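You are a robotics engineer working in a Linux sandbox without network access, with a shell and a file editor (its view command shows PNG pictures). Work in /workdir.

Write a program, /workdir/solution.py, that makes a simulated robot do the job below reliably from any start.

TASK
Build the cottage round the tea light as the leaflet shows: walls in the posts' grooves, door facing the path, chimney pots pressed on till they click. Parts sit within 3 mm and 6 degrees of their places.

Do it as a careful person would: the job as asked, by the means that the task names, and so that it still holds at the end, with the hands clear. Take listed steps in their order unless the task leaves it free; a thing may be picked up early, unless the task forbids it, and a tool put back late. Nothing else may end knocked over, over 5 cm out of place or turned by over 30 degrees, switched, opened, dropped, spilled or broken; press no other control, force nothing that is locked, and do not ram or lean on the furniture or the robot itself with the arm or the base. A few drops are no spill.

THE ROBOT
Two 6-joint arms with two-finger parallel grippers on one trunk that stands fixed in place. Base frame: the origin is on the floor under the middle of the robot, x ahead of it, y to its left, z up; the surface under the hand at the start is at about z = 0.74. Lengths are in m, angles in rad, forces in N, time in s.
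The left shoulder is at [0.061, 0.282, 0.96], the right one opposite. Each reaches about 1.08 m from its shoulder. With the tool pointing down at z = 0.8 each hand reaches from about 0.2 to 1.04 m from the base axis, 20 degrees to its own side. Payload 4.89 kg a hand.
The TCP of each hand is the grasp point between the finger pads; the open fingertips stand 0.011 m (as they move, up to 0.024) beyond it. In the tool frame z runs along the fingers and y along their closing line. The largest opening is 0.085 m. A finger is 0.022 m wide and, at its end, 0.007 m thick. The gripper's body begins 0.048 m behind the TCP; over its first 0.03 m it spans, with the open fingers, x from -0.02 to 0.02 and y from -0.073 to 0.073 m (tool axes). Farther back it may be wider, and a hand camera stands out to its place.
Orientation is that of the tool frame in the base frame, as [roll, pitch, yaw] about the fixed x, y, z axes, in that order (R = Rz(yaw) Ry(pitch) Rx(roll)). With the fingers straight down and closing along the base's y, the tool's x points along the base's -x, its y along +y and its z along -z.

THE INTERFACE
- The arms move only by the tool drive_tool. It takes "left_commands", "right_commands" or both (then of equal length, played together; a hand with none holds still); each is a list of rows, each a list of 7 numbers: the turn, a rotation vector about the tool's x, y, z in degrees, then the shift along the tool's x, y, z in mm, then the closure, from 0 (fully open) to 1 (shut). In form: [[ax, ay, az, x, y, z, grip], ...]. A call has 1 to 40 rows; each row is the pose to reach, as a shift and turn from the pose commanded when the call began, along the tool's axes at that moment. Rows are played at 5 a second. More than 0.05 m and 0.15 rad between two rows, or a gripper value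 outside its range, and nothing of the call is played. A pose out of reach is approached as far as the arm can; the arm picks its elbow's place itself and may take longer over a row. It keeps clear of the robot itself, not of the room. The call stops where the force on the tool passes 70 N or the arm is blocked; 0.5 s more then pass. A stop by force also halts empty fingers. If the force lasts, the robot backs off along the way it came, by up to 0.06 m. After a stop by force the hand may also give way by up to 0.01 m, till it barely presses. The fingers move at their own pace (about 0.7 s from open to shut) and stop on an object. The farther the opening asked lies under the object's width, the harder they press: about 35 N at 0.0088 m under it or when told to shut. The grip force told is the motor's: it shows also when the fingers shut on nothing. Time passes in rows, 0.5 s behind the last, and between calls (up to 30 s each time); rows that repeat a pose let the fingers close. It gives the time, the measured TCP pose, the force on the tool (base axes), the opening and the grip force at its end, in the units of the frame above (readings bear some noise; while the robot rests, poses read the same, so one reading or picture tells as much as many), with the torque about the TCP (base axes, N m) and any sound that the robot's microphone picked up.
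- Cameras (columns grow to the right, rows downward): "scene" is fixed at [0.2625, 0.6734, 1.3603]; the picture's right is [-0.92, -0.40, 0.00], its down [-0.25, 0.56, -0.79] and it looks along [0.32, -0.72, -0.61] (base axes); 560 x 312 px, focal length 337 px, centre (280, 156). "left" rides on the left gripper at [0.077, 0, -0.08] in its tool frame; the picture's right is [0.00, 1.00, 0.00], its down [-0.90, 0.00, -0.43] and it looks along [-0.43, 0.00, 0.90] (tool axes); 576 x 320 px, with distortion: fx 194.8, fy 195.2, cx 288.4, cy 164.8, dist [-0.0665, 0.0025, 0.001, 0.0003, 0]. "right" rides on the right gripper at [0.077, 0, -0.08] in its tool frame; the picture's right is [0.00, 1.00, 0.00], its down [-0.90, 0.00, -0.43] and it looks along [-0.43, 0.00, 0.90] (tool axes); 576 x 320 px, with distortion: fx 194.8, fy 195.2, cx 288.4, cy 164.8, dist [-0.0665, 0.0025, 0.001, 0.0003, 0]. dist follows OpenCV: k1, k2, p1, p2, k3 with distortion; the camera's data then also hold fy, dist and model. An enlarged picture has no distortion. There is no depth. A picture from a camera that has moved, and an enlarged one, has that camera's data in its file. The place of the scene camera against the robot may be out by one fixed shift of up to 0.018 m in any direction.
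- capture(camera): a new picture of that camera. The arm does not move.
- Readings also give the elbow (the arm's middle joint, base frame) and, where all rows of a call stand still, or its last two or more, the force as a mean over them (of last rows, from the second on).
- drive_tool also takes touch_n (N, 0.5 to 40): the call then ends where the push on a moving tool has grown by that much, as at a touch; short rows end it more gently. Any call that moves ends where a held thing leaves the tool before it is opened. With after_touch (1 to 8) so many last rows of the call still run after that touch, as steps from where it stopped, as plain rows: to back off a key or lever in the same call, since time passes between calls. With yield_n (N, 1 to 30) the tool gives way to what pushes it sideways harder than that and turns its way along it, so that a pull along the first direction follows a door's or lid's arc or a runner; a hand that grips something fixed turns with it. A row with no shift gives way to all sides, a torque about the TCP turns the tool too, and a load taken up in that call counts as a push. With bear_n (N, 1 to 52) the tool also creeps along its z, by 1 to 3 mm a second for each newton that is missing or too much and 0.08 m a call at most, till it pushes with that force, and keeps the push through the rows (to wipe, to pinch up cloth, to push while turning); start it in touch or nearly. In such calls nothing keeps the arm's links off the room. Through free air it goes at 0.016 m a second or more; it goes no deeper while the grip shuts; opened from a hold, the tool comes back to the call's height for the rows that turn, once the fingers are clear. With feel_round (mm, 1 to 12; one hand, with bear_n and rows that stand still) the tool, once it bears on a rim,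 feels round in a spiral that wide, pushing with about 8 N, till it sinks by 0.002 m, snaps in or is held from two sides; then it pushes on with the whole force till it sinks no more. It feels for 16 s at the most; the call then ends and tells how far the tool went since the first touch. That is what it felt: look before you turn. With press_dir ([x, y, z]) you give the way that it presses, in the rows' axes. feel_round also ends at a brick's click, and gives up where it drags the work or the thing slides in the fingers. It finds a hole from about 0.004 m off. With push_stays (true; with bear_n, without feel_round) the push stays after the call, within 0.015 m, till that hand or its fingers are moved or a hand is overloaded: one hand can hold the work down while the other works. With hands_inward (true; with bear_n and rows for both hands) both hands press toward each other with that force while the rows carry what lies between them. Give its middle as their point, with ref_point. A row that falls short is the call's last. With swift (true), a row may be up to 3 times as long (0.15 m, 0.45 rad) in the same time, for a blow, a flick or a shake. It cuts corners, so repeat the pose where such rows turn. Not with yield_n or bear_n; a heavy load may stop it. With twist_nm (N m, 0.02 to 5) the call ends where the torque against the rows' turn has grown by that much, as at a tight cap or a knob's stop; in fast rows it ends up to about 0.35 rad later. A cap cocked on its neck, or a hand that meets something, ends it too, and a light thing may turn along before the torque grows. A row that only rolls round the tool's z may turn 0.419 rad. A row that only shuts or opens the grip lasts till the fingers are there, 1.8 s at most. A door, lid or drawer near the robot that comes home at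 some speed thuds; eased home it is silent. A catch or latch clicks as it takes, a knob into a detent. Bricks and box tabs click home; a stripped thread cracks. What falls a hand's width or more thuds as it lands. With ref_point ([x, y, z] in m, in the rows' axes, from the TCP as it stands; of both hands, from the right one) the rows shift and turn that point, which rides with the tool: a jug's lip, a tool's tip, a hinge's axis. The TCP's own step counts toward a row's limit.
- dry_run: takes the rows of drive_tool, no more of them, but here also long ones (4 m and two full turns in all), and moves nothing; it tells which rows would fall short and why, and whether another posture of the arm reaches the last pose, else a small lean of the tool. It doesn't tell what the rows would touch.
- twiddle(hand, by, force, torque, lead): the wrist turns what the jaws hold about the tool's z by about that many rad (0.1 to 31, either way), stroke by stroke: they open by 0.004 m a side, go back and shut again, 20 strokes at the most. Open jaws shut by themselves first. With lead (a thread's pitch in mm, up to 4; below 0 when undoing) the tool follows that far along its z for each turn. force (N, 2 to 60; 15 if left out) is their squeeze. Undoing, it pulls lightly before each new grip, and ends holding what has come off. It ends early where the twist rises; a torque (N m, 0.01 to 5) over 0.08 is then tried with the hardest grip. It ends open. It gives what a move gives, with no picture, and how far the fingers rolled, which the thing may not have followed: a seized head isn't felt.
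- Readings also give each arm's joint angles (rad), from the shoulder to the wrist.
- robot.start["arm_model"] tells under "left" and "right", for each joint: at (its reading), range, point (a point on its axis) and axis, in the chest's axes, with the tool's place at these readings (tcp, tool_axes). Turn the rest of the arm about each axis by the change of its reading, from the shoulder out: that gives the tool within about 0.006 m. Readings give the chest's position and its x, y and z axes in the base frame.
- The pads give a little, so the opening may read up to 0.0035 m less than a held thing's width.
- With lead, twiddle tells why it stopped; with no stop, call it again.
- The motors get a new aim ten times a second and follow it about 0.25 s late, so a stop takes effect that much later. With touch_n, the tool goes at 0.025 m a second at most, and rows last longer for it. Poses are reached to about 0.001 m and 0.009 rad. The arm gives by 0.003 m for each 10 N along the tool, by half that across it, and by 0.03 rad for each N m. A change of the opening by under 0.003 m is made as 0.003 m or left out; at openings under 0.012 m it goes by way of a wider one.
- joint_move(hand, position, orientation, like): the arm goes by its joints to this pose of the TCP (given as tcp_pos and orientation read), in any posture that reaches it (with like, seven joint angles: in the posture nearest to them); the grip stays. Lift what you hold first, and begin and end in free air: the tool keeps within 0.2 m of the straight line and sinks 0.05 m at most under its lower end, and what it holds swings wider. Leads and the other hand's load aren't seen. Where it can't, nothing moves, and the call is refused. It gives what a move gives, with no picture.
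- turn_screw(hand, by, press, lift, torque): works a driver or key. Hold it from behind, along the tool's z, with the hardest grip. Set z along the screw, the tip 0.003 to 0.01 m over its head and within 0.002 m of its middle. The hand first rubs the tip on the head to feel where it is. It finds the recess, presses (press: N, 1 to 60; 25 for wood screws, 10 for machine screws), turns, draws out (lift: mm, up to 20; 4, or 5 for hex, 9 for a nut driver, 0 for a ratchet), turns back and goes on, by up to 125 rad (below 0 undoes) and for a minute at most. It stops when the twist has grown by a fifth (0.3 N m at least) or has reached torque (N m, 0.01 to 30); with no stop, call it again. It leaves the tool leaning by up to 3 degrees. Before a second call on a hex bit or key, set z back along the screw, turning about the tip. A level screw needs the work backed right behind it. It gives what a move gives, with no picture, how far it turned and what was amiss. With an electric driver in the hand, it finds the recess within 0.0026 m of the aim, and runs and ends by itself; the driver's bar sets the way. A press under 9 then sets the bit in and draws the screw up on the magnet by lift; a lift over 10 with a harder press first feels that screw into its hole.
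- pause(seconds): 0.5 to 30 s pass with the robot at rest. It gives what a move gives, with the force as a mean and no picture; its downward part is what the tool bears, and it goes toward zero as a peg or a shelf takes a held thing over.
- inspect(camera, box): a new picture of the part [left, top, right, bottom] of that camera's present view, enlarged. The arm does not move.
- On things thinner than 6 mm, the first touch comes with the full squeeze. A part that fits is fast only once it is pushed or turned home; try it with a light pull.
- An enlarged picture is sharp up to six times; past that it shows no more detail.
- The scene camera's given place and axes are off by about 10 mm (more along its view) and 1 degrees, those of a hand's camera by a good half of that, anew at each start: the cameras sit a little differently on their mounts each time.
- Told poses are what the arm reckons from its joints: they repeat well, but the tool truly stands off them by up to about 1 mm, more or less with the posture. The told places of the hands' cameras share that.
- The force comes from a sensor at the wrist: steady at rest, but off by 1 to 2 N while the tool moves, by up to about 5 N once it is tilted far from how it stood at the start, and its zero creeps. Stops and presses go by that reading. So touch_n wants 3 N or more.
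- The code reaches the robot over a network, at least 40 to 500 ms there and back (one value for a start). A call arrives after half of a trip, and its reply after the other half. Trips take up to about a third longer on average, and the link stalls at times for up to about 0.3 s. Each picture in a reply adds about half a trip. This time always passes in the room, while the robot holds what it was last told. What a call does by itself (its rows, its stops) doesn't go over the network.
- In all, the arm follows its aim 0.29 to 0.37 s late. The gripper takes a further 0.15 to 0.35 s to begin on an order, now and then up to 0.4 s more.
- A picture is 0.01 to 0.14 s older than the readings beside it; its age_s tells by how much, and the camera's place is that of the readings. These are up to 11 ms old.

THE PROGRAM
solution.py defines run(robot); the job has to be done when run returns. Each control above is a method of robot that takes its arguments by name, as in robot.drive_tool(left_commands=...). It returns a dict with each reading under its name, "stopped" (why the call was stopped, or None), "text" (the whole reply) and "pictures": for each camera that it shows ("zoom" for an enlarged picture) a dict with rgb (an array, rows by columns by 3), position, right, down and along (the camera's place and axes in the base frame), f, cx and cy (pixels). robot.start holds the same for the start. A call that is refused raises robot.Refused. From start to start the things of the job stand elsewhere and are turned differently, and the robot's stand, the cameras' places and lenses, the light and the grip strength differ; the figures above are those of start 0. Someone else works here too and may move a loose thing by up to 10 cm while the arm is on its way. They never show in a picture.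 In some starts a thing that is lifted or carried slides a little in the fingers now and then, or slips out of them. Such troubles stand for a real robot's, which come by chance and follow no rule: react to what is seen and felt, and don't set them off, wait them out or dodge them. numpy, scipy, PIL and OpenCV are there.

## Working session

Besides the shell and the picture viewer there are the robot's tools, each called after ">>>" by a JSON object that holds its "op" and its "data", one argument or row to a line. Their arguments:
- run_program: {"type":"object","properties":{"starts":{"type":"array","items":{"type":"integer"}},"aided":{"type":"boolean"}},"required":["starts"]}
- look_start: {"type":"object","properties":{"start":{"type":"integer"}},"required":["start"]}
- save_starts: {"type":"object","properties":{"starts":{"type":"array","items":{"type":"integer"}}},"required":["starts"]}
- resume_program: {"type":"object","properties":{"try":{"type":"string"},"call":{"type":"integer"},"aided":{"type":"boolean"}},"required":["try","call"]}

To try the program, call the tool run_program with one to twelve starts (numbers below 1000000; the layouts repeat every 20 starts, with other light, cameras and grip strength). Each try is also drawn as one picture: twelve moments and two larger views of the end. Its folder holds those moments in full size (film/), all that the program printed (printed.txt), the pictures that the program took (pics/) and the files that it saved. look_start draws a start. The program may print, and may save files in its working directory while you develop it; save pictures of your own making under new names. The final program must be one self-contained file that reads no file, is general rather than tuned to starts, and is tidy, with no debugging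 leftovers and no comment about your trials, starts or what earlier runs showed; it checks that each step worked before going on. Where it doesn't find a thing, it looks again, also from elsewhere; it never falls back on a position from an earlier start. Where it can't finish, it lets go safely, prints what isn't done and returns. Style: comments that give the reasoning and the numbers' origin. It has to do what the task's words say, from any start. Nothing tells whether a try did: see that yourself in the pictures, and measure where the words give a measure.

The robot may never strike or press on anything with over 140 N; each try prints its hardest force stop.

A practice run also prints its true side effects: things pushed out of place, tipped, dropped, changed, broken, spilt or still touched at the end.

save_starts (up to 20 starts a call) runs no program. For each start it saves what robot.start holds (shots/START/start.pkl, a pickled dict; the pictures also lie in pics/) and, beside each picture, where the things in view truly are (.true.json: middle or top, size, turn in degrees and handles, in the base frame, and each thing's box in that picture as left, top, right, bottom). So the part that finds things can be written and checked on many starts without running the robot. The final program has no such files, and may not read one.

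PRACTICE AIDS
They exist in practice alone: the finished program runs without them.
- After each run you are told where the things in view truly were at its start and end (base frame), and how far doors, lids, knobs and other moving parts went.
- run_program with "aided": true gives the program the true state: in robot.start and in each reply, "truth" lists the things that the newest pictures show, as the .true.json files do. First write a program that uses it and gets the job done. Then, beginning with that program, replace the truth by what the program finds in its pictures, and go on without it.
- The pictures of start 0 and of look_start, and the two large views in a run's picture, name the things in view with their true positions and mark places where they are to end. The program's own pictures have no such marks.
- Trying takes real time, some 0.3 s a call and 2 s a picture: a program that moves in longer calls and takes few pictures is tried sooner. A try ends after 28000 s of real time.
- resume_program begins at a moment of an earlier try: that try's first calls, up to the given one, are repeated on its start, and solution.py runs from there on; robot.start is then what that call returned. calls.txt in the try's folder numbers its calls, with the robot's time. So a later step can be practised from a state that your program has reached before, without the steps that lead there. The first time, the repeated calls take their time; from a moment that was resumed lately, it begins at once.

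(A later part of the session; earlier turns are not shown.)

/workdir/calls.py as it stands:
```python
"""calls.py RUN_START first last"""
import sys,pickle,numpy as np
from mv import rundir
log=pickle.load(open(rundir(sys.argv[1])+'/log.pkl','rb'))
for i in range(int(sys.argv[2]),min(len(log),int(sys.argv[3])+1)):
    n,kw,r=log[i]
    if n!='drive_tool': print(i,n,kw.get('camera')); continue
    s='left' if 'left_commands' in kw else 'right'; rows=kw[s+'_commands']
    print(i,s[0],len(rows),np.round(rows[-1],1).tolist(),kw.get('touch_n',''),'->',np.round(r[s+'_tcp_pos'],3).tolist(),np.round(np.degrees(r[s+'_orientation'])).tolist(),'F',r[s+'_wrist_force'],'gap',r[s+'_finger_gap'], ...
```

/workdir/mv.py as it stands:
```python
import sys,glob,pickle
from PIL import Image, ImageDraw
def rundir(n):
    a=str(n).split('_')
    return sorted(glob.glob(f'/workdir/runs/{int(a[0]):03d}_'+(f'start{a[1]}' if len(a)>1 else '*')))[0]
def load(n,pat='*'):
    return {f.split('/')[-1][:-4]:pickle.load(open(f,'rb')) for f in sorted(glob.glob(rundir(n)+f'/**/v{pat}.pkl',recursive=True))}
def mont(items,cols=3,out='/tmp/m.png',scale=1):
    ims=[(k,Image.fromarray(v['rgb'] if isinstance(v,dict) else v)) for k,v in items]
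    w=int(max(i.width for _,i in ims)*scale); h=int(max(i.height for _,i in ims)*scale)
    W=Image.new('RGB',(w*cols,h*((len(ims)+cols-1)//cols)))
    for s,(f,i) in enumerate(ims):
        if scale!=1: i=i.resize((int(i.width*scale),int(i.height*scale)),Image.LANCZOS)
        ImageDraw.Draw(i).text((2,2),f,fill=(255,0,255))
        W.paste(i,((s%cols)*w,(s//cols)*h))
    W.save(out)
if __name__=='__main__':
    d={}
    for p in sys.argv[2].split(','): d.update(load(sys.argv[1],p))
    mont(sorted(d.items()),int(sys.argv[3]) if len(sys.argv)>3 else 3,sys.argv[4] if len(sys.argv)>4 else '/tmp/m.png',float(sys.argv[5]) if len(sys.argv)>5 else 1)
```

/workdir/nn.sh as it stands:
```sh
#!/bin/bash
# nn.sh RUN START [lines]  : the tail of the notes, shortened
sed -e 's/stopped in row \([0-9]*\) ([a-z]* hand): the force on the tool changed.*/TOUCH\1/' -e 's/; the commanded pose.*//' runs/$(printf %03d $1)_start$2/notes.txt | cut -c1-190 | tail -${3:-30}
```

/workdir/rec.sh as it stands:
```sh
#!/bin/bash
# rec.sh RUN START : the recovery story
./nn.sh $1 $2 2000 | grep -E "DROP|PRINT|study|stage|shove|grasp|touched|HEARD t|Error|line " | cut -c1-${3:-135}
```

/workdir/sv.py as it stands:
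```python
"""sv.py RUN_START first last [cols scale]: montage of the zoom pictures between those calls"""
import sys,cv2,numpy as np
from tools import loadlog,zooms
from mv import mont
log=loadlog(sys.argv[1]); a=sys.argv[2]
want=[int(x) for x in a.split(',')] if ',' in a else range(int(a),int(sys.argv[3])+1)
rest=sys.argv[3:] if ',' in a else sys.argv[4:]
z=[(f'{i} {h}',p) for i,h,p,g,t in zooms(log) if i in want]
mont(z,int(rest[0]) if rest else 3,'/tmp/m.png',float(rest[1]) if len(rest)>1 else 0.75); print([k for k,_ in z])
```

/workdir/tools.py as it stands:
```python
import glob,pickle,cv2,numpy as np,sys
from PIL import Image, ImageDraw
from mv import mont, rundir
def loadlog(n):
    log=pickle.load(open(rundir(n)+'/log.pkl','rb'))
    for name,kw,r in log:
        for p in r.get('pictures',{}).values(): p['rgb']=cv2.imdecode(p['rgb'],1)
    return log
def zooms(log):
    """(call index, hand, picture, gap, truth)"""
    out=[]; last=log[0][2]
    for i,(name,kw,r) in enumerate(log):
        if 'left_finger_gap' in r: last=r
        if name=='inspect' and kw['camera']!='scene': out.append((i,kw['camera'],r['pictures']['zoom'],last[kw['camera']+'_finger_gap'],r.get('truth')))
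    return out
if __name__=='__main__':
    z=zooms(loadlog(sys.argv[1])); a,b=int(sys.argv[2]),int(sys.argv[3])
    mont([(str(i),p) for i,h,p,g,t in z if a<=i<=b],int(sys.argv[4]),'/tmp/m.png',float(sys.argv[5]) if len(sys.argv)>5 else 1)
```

View /workdir/runs/018_start42/film.png

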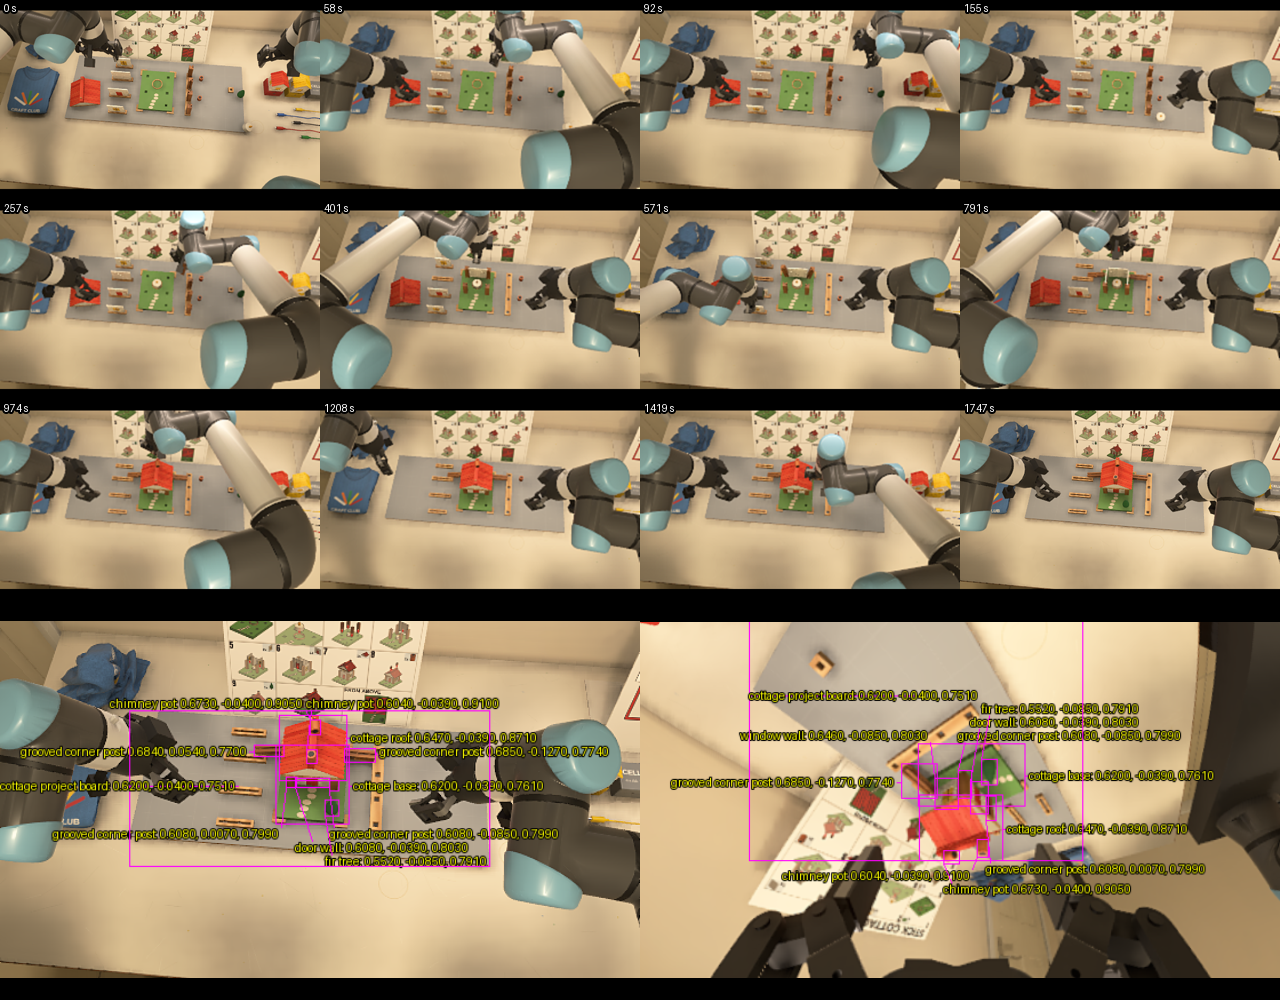

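```bash
cd /workdir && for s in 43 48 49 51; do echo == $s; ./rec.sh 18 $s 125 | grep -vE "grasp (tea|roof|chim|fir)" | awk '{k=$0; sub(/^\[[0-9]+ [0-9]+s\] /,"",k); if(k!=p) print; p=k}' | awk '/GIVEN UP/{print; exit} {print}' | tail -n +2 | grep -vE "tea light" | head -32 | tail -22; done
```

```text
== 43
[111 255s] PRINT the post lies where the hands can't take it; trying again
[118 302s] study post <[19.7, -117.5, -5.6] yaw 74.0 tilt 89.9> 0.84 164 1.82
[121 318s] study post <[19.7, -117.4, -5.5] yaw 76.4 tilt 89.9> 0.85 196 2.81
[124 332s] study post <[19.7, -117.2, -5.6] yaw -108.1 tilt 90.1> 0.83 254 0.60
[126 345s] study post <[19.7, -117.3, -5.5] yaw -104.7 tilt 90.1> 0.83 307 6.88
[126 345s] PRINT the post lies where the hands can't take it; trying again
[133 389s] study post <[19.8, -117.3, -5.8] yaw 71.6 tilt 89.8> 0.85 173 3.47
[137 407s] study post <[19.8, -117.3, -5.8] yaw 64.4 tilt 89.7> 0.85 267 16.87
[137 407s] PRINT the post lies where the hands can't take it; trying again
[144 454s] study post <[19.6, -117.2, -5.5] yaw -94.9 tilt 89.9> 0.86 170 9.59
[148 473s] study post <[19.6, -117.2, -5.6] yaw 66.2 tilt 89.7> 0.84 264 4.93
[151 490s] study post <[19.6, -117.2, -5.6] yaw 86.0 tilt 90.0> 0.83 342 1.40
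[153 507s] study post <[19.6, -117.2, -5.5] yaw 86.6 tilt 90.0> 0.83 394 20.84
[153 507s] PRINT the post lies where the hands can't take it; trying again
[160 551s] study post <[19.6, -117.2, -5.7] yaw -94.9 tilt 89.9> 0.86 171 8.64
[164 568s] study post <[19.7, -117.3, -5.7] yaw 65.9 tilt 89.7> 0.85 267 15.87
[164 568s] PRINT the post lies where the hands can't take it; trying again
[171 615s] study post <[19.6, -117.4, -5.6] yaw -95.0 tilt 89.8> 0.87 173 6.90
[175 633s] study post <[19.7, -117.5, -5.6] yaw 64.5 tilt 89.7> 0.85 270 16.23
[175 633s] PRINT the post lies where the hands can't take it; trying again
[182 680s] study post <[19.6, -117.2, -5.6] yaw -95.0 tilt 89.9> 0.87 175 7.91
[186 697s] study post <[19.7, -117.2, -5.7] yaw 64.9 tilt 89.7> 0.85 271 14.92
== 48
[154 391s] shove post left <[134.9, 0.1, 11.4] yaw 150.0 tilt 155.0> [-0.02, -0.04, 0.0]
[171 454s] study post <[115.3, -76.2, -7.1] yaw 11.4 tilt 89.0> 0.83 80 17.50
[171 454s] shove post left <[133.7, -87.8, 19.5] yaw 120.0 tilt 155.0> [-0.02, 0.04, 0.0]
[187 513s] study post <[109.9, -57.5, -5.9] yaw -4.3 tilt 90.6> 0.81 88 23.82
[187 513s] shove post left <[138.7, 21.6, 11.5] yaw 150.0 tilt 155.0> [-0.02, -0.04, 0.0]
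[203 569s] study post <[109.5, -60.2, -4.5] yaw 8.7 tilt 90.4> 0.72 56 6.33
[206 582s] study post <[111.5, -60.1, -6.0] yaw 8.9 tilt 90.2> 0.82 150 40.23
[206 582s] shove post left <[131.3, -71.2, 11.5] yaw 120.0 tilt 155.0> [-0.02, 0.04, 0.0]
[223 646s] study post <[99.6, -27.0, -5.9] yaw -8.2 tilt 90.8> 0.77 73 9.19
[226 660s] study post <[99.6, -27.0, -6.3] yaw -8.3 tilt 90.2> 0.76 117 6.12
[228 671s] study post <[99.6, -27.1, -6.4] yaw -8.3 tilt 90.0> 0.78 155 17.87
[228 671s] shove post left <[135.2, 58.3, 10.7] yaw 150.0 tilt 180.0> [-0.02, -0.04, 0.0]
[244 736s] study post <[102.4, -37.9, -5.7] yaw 2.1 tilt 90.7> 0.85 92 18.63
[244 736s] shove post left <[120.7, -40.8, 23.6] yaw -150.0 tilt 155.0> [-0.02, 0.04, 0.0]
[260 793s] study post <[99.8, -36.2, -5.9] yaw -0.3 tilt 90.7> 0.79 75 3.06
[263 808s] study post <[99.8, -36.3, -6.1] yaw -0.3 tilt 90.4> 0.78 130 18.82
[263 808s] shove post left <[126.3, 41.3, 23.3] yaw -120.0 tilt 155.0> [-0.02, -0.04, 0.0]
[280 874s] study post <[99.9, -37.1, -5.7] yaw 0.1 tilt 90.5> 0.79 81 9.08
[283 888s] study post <[99.9, -37.2, -6.2] yaw -0.0 tilt 90.0> 0.77 124 9.41
[283 888s] shove post left <[126.3, 40.4, 23.4] yaw -120.0 tilt 155.0> [-0.02, -0.04, 0.0]
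[300 960s] study post <[100.0, -37.0, -5.9] yaw 0.1 tilt 90.7> 0.80 76 8.21
[303 973s] study post <[100.0, -37.0, -6.2] yaw 0.0 tilt 90.1> 0.77 115 5.96
== 49
[135 280s] grasp post right 0.71 40.0m 0.0m [0.0, 0.0, 90.06] [0.0, 0.0, -0.0]m
[143 296s] INJECTED DROP post 10
[144 300s] PRINT the post slipped out of the fingers; trying again
[152 315s] study post <[61.2, -63.0, 8.0] yaw -76.0 tilt 89.5> 0.83 140 17.90
[152 315s] stage post right 4.04 40.0m <[-28.0, -240.0, -6.0] yaw 0.0 tilt 90.0>
[172 375s] study post <[-26.4, -240.0, -6.2] yaw 82.9 tilt 89.9> 0.85 169 7.66
[175 391s] study post <[-26.4, -239.9, -6.5] yaw 67.8 tilt 89.9> 0.86 260 31.14
[175 391s] grasp post right 8.85 40.0m 0.0m [-0.04, -53.0, -0.09] [-28.97, 28.97, 86.58]
[196 439s] grasp post right 0.72 40.0m 0.0m [0.0, 0.0, 90.36] [0.0, 0.0, 0.0]
[218 470s] grasp post right 0.65 40.0m 0.0m [0.0, 0.0, -0.17] [0.0, 0.0, 90.0]
[244 508s] grasp plain wall left 1.09 26.0m 0.0m [-10.92, -11.06, -89.61] [-11.01, -10.98, -89.7]
[251 520s] INJECTED DROP plain wall 7
[252 524s] HEARD thud
[252 524s] PRINT the plain wall slipped out of the fingers; trying again
[272 572s] study plain wall <[83.1, 132.8, 15.9] yaw 14.0 tilt 74.2> 0.85 61 44.99
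[274 576s] PRINT the plain wall lies where the hands can't take it; trying again
[281 622s] study plain wall <[79.3, 61.9, 36.3] yaw -165.9 tilt 106.1> 0.76 57 56.49
[283 626s] PRINT the plain wall lies where the hands can't take it; trying again
[290 670s] study plain wall <[79.3, 61.7, 36.1] yaw -166.0 tilt 106.1> 0.76 58 57.72
[292 675s] PRINT the plain wall lies where the hands can't take it; trying again
[299 719s] study plain wall <[79.5, 61.7, 36.1] yaw -166.0 tilt 106.1> 0.75 56 57.82
[301 724s] PRINT the plain wall lies where the hands can't take it; trying again
== 51
[44 96s] study chimney pot <[-13.6, -246.5, -14.3] yaw 0.0 tilt 0.2> 0.82 88 110.62
[48 106s] study fir tree <[-210.1, -76.0, -9.0] yaw -81.6 tilt 105.9> 0.81 54 73.37
[62 139s] study roof <[-10.3, 332.7, -9.0] yaw 126.2 tilt 0.4> 0.85 106 154.94
[85 187s] grasp post right 0.72 40.0m 0.0m [0.0, 0.0, 90.24] [0.0, 0.0, -0.0]m
[107 220s] grasp post right 0.71 40.0m 0.0m [0.0, 0.0, 90.17] [0.0, 0.0, -0.0]m
[114 233s] INJECTED DROP post 4
[115 235s] PRINT the post slipped out of the fingers; trying again
[123 250s] study post <[58.8, -119.1, 3.2] yaw -160.1 tilt 83.3> 0.77 114 15.32
[123 250s] grasp post right 9.25 40.0m 0.0m [-41.58, 17.39, 102.19] [-0.0, -45.0, -0.0]
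[142 284s] grasp post right 0.72 40.0m 0.0m [0.0, 0.0, 90.29] [0.0, 0.0, 0.0]
[149 299s] INJECTED DROP post 10
[150 302s] PRINT the post slipped out of the fingers; trying again
[158 318s] study post <[-34.9, -12.8, 8.4] yaw 16.3 tilt 89.6> 0.85 149 19.55
[158 318s] grasp post left 11.35 40.0m 0.0m [-26.5, 16.91, 112.53] [-0.0, -63.5, -0.0]
[182 364s] grasp post right 1.60 40.0m 0.0m [0.0, 0.0, -89.66] [0.0, 0.0, 0.0]
[206 405s] grasp post right 0.66 40.0m 0.0m [0.0, 0.0, -0.06] [0.0, 0.0, 90.0]
[230 441s] grasp plain wall right 2.32 26.0m 0.0m [11.05, -10.93, 89.51] [11.0, -10.99, 89.56]
[238 457s] INJECTED DROP plain wall 7
[239 461s] PRINT the plain wall slipped out of the fingers; trying again
[250 482s] study plain wall <[44.9, 151.7, -15.3] yaw 89.2 tilt 2.2> 0.50 -12 inf
[253 493s] study plain wall <[41.0, 153.8, 60.0] yaw -89.9 tilt 177.1> 0.55 1 inf
[355 700s] PRINT GIVEN UP the plain wall is nowhere to be seen
```

```bash
cd /workdir && for s in 47 50; do echo == $s; ./nn.sh 18 $s 30000 | grep -E "DROP|PRINT|study|stage|shove|grasp|touched|HEARD t|Error|line " | cut -c1-125 | grep -vE "tea light|grasp post|can't take" | awk '{k=$0; sub(/^\[[0-9]+ [0-9]+s\] /,"",k); if(k!=p) print; p=k}' | head -42; done
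```

```text
== 47
[40 83s] study chimney pot <[-169.7, -235.2, -25.3] yaw -1.1 tilt 0.2> 0.84 87 101.31
[44 93s] study chimney pot <[-150.1, -273.9, -14.1] yaw -0.8 tilt 0.3> 0.84 91 110.25
[48 103s] study fir tree <[-77.9, -269.8, -4.5] yaw -159.4 tilt 0.5> 0.93 36 134.24
[57 124s] study roof <[-41.8, 329.2, -9.3] yaw 49.9 tilt 0.1> 0.86 100 195.79
[67 153s] HEARD thud
[175 348s] grasp plain wall left 4.77 26.0m 0.0m [-20.54, -21.03, -88.34] [-20.81, -20.76, -88.36]
[182 362s] INJECTED DROP plain wall 0
[183 365s] PRINT the plain wall slipped out of the fingers; trying again
[194 386s] study plain wall <[-42.7, 159.0, -0.7] yaw 90.2 tilt 89.9> 0.86 59 64.16
[196 392s] shove plain wall left <[-5.7, 211.1, 23.1] yaw 180.0 tilt 180.0> [-0.0, -0.04, 0.0]
[215 446s] study plain wall <[-38.9, 159.6, -12.9] yaw 89.9 tilt 90.1> 0.55 0 9.92
[218 458s] study plain wall <[32.4, 159.7, -0.0] yaw -90.0 tilt 90.3> 0.83 87 76.60
[220 465s] shove plain wall left <[-4.6, 211.7, 23.5] yaw 180.0 tilt 180.0> [-0.0, -0.04, 0.0]
[246 546s] study plain wall <[-42.3, 137.0, -0.8] yaw 89.9 tilt 90.2> 0.80 53 55.37
[248 552s] shove plain wall left <[-5.3, 189.0, 22.8] yaw 180.0 tilt 180.0> [-0.0, -0.04, 0.0]
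[266 606s] study plain wall <[41.9, 117.4, -0.4] yaw -90.5 tilt 90.1> 0.91 84 71.72
[275 639s] study plain wall <[41.6, 117.4, -0.6] yaw 89.5 tilt 89.9> 0.88 81 78.98
[284 674s] study plain wall <[41.5, 117.2, -0.2] yaw 89.5 tilt 90.1> 0.81 68 67.30
[297 719s] study plain wall <[-32.4, 118.1, -0.4] yaw -90.4 tilt 89.8> 0.91 79 63.71
[306 752s] study plain wall <[-32.4, 118.4, -0.4] yaw -90.4 tilt 90.0> 0.89 83 71.62
[315 785s] study plain wall <[-32.4, 118.3, -0.5] yaw 89.6 tilt 90.0> 0.88 82 70.87
[328 825s] study plain wall <[-32.6, 118.5, -0.2] yaw 89.4 tilt 89.9> 0.88 66 79.63
[337 856s] study plain wall <[-32.3, 118.0, -0.3] yaw 89.6 tilt 89.9> 0.88 83 74.86
[340 873s] PRINT GIVEN UP the plain wall could not be put in its place
[342 876s] grasp window wall left 2.68 26.0m 0.0m [-10.7, -11.28, -89.5] [0.02, -14.0, 0.15]
[349 891s] INJECTED DROP window wall 6
[350 894s] PRINT the window wall slipped out of the fingers; trying again
[358 910s] study window wall <[-116.3, 154.8, 60.5] yaw 90.1 tilt 169.2> 0.46 -26 9.10
[387 999s] study window wall <[-10.7, 148.4, -11.2] yaw -0.4 tilt 90.4> 0.48 -25 23.73
[390 1012s] study window wall <[-10.4, 149.3, -14.1] yaw -0.8 tilt 78.7> 0.55 0 67.62
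[392 1023s] study window wall <[-10.3, 149.7, -11.9] yaw -0.6 tilt 78.2> 0.50 -38 48.67
[398 1045s] study window wall <[0.7, 159.2, -1.8] yaw -0.3 tilt 91.2> 0.59 12 14.25
[400 1053s] study window wall <[-32.2, 126.3, -0.7] yaw 89.5 tilt 89.9> 0.52 -15 8.07
[403 1069s] study window wall <[8.7, 85.1, -2.4] yaw 179.5 tilt 89.8> 0.60 39 33.77
[405 1081s] study window wall <[8.7, 85.1, -2.4] yaw 179.5 tilt 89.9> 0.61 55 51.02
[414 1118s] study window wall <[9.3, 85.0, -2.8] yaw 179.8 tilt 90.0> 0.62 27 5.54
[417 1132s] study window wall <[9.0, 76.4, -1.6] yaw -0.4 tilt 90.2> 0.59 25 14.06
[419 1142s] study window wall <[9.0, 76.4, -1.6] yaw -0.4 tilt 90.4> 0.57 13 0.19
[421 1153s] study window wall <[-32.3, 109.9, -0.7] yaw -90.6 tilt 90.0> 0.56 6 3.56
[428 1179s] study window wall <[51.4, 125.6, -0.5] yaw 89.6 tilt 90.2> 0.50 -24 22.40
[430 1188s] study window wall <[9.0, 85.1, -2.8] yaw -0.4 tilt 89.8> 0.62 48 70.63
[432 1198s] study window wall <[9.6, 159.1, -2.7] yaw 179.6 tilt 90.0> 0.60 43 11.98
== 50
[36 66s] study chimney pot <[-22.6, -265.1, -14.3] yaw -0.5 tilt 0.4> 0.84 89 105.90
[40 76s] study fir tree <[-140.6, -236.6, -4.7] yaw 0.9 tilt 0.9> 0.92 35 124.93
[51 102s] study chimney pot <[120.8, 21.2, -14.3] yaw -1.0 tilt 0.3> 0.82 97 114.80
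[57 117s] study roof <[-6.5, 280.0, -8.9] yaw 3.0 tilt 0.0> 0.92 114 inf
[57 117s] stage chimney pot left 10.1m 40.0m <[-105.0, 280.0, -15.0] yaw -15.0 tilt 0.0>
[64 161s] INJECTED DROP chimney pot 11
[65 167s] HEARD thud
[65 167s] PRINT the chimney pot slipped out of the fingers
[73 183s] study chimney pot <[-106.2, 281.7, -14.4] yaw -15.0 tilt 0.3> 0.83 94 106.70
[83 219s] HEARD thud
[121 285s] INJECTED DROP post 4
[122 287s] PRINT the post slipped out of the fingers; trying again
[130 302s] study post <[67.4, -114.0, -5.3] yaw -75.9 tilt 74.2> 0.86 187 36.56
[152 344s] PRINT the post does not seem to sit in its place; trying again
[161 364s] study post <[63.6, -45.8, 6.4] yaw 0.5 tilt 0.2> 0.67 38 33.06
[164 379s] study post <[64.3, -45.5, -3.3] yaw -0.1 tilt 0.4> 0.76 123 24.54
[189 428s] INJECTED DROP post 9
[190 431s] PRINT the post slipped out of the fingers; trying again
[198 446s] study post <[-36.6, -14.2, 9.4] yaw 157.2 tilt 90.3> 0.78 114 18.76
[268 568s] grasp plain wall left 0.51 26.0m 0.0m [-0.12, 0.12, -90.03] [0.0, 0.0, -89.94]
[275 581s] INJECTED DROP plain wall 10
[276 586s] PRINT the plain wall slipped out of the fingers; trying again
[284 597s] study plain wall <[65.5, -37.1, 33.1] yaw -1.2 tilt 90.0> 0.91 67 9.08
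[287 606s] study plain wall <[65.7, 4.0, 0.0] yaw 90.0 tilt 0.4> 0.93 86 7.45
[290 619s] study plain wall <[65.3, -37.0, 32.9] yaw 83.8 tilt 89.9> 0.91 111 3.54
[292 626s] study plain wall <[64.9, -4.2, 0.1] yaw 89.9 tilt 0.2> 0.94 141 3.98
[294 634s] shove plain wall left <[48.9, -4.4, 66.0] yaw 180.0 tilt 180.0> [0.04, 0.0, 0.0]
[311 680s] study plain wall <[77.3, -1.5, 73.2] yaw -89.9 tilt 171.2> 0.82 42 11.22
[314 692s] study plain wall <[77.1, -2.5, 73.9] yaw -89.8 tilt 171.5> 0.79 73 5.99
[316 701s] study plain wall <[66.2, 1.8, 0.5] yaw 90.3 tilt 8.6> 0.85 110 21.21
[322 717s] grasp plain wall left 3.21 26.0m 0.0m [5.75, 7.6, 90.01] [0.0, 0.0, 90.0]
[351 767s] grasp window wall left 0.67 26.0m 0.0m [-0.01, 0.01, -89.95] [0.0, 0.0, -1.02]
[358 780s] INJECTED DROP window wall 0
[359 782s] PRINT the window wall slipped out of the fingers; trying again
[367 796s] study window wall <[-109.6, 149.3, 63.9] yaw 89.9 tilt 168.8> 0.82 94 78.68
[369 802s] stage window wall left 12.80 85.0m <[80.0, -203.0, -13.0] yaw 0.0 tilt 90.0>
[389 860s] study window wall <[80.4, -276.9, -13.3] yaw -0.1 tilt 89.3> 0.87 121 129.70
[396 876s] grasp window wall right 11.82 85.0m 28.0m [-35.16, 35.18, 84.89] [35.36, -35.07, 85.36]
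[442 940s] PRINT the window wall does not seem to sit in its place; trying again
[460 993s] study window wall <[34.0, -74.3, -10.4] yaw -0.3 tilt 74.2> 0.60 10 28.13
[462 1001s] study window wall <[33.9, -74.3, -11.0] yaw -0.1 tilt 73.4> 0.59 11 49.23
[465 1015s] study window wall <[33.8, -74.3, -10.9] yaw -0.1 tilt 73.9> 0.55 -1 51.49
```

```bash
cd /workdir && python3 calls.py 18_51 240 275 | grep inspect | cut -c1-60 | head -20; python3 sv.py 18_51 241 275 4 0.55
```

```text
243 inspect right
245 inspect right
248 inspect left
250 inspect left
253 inspect left
255 inspect left
258 inspect right
261 inspect right
264 inspect right
266 inspect right
268 inspect right
270 inspect right
272 inspect right
274 inspect right
['243 right', '245 right', '248 left', '250 left', '253 left', '255 left', '258 right', '261 right', '264 right', '266 right', '268 right', '270 right', '272 right', '274 right']
```

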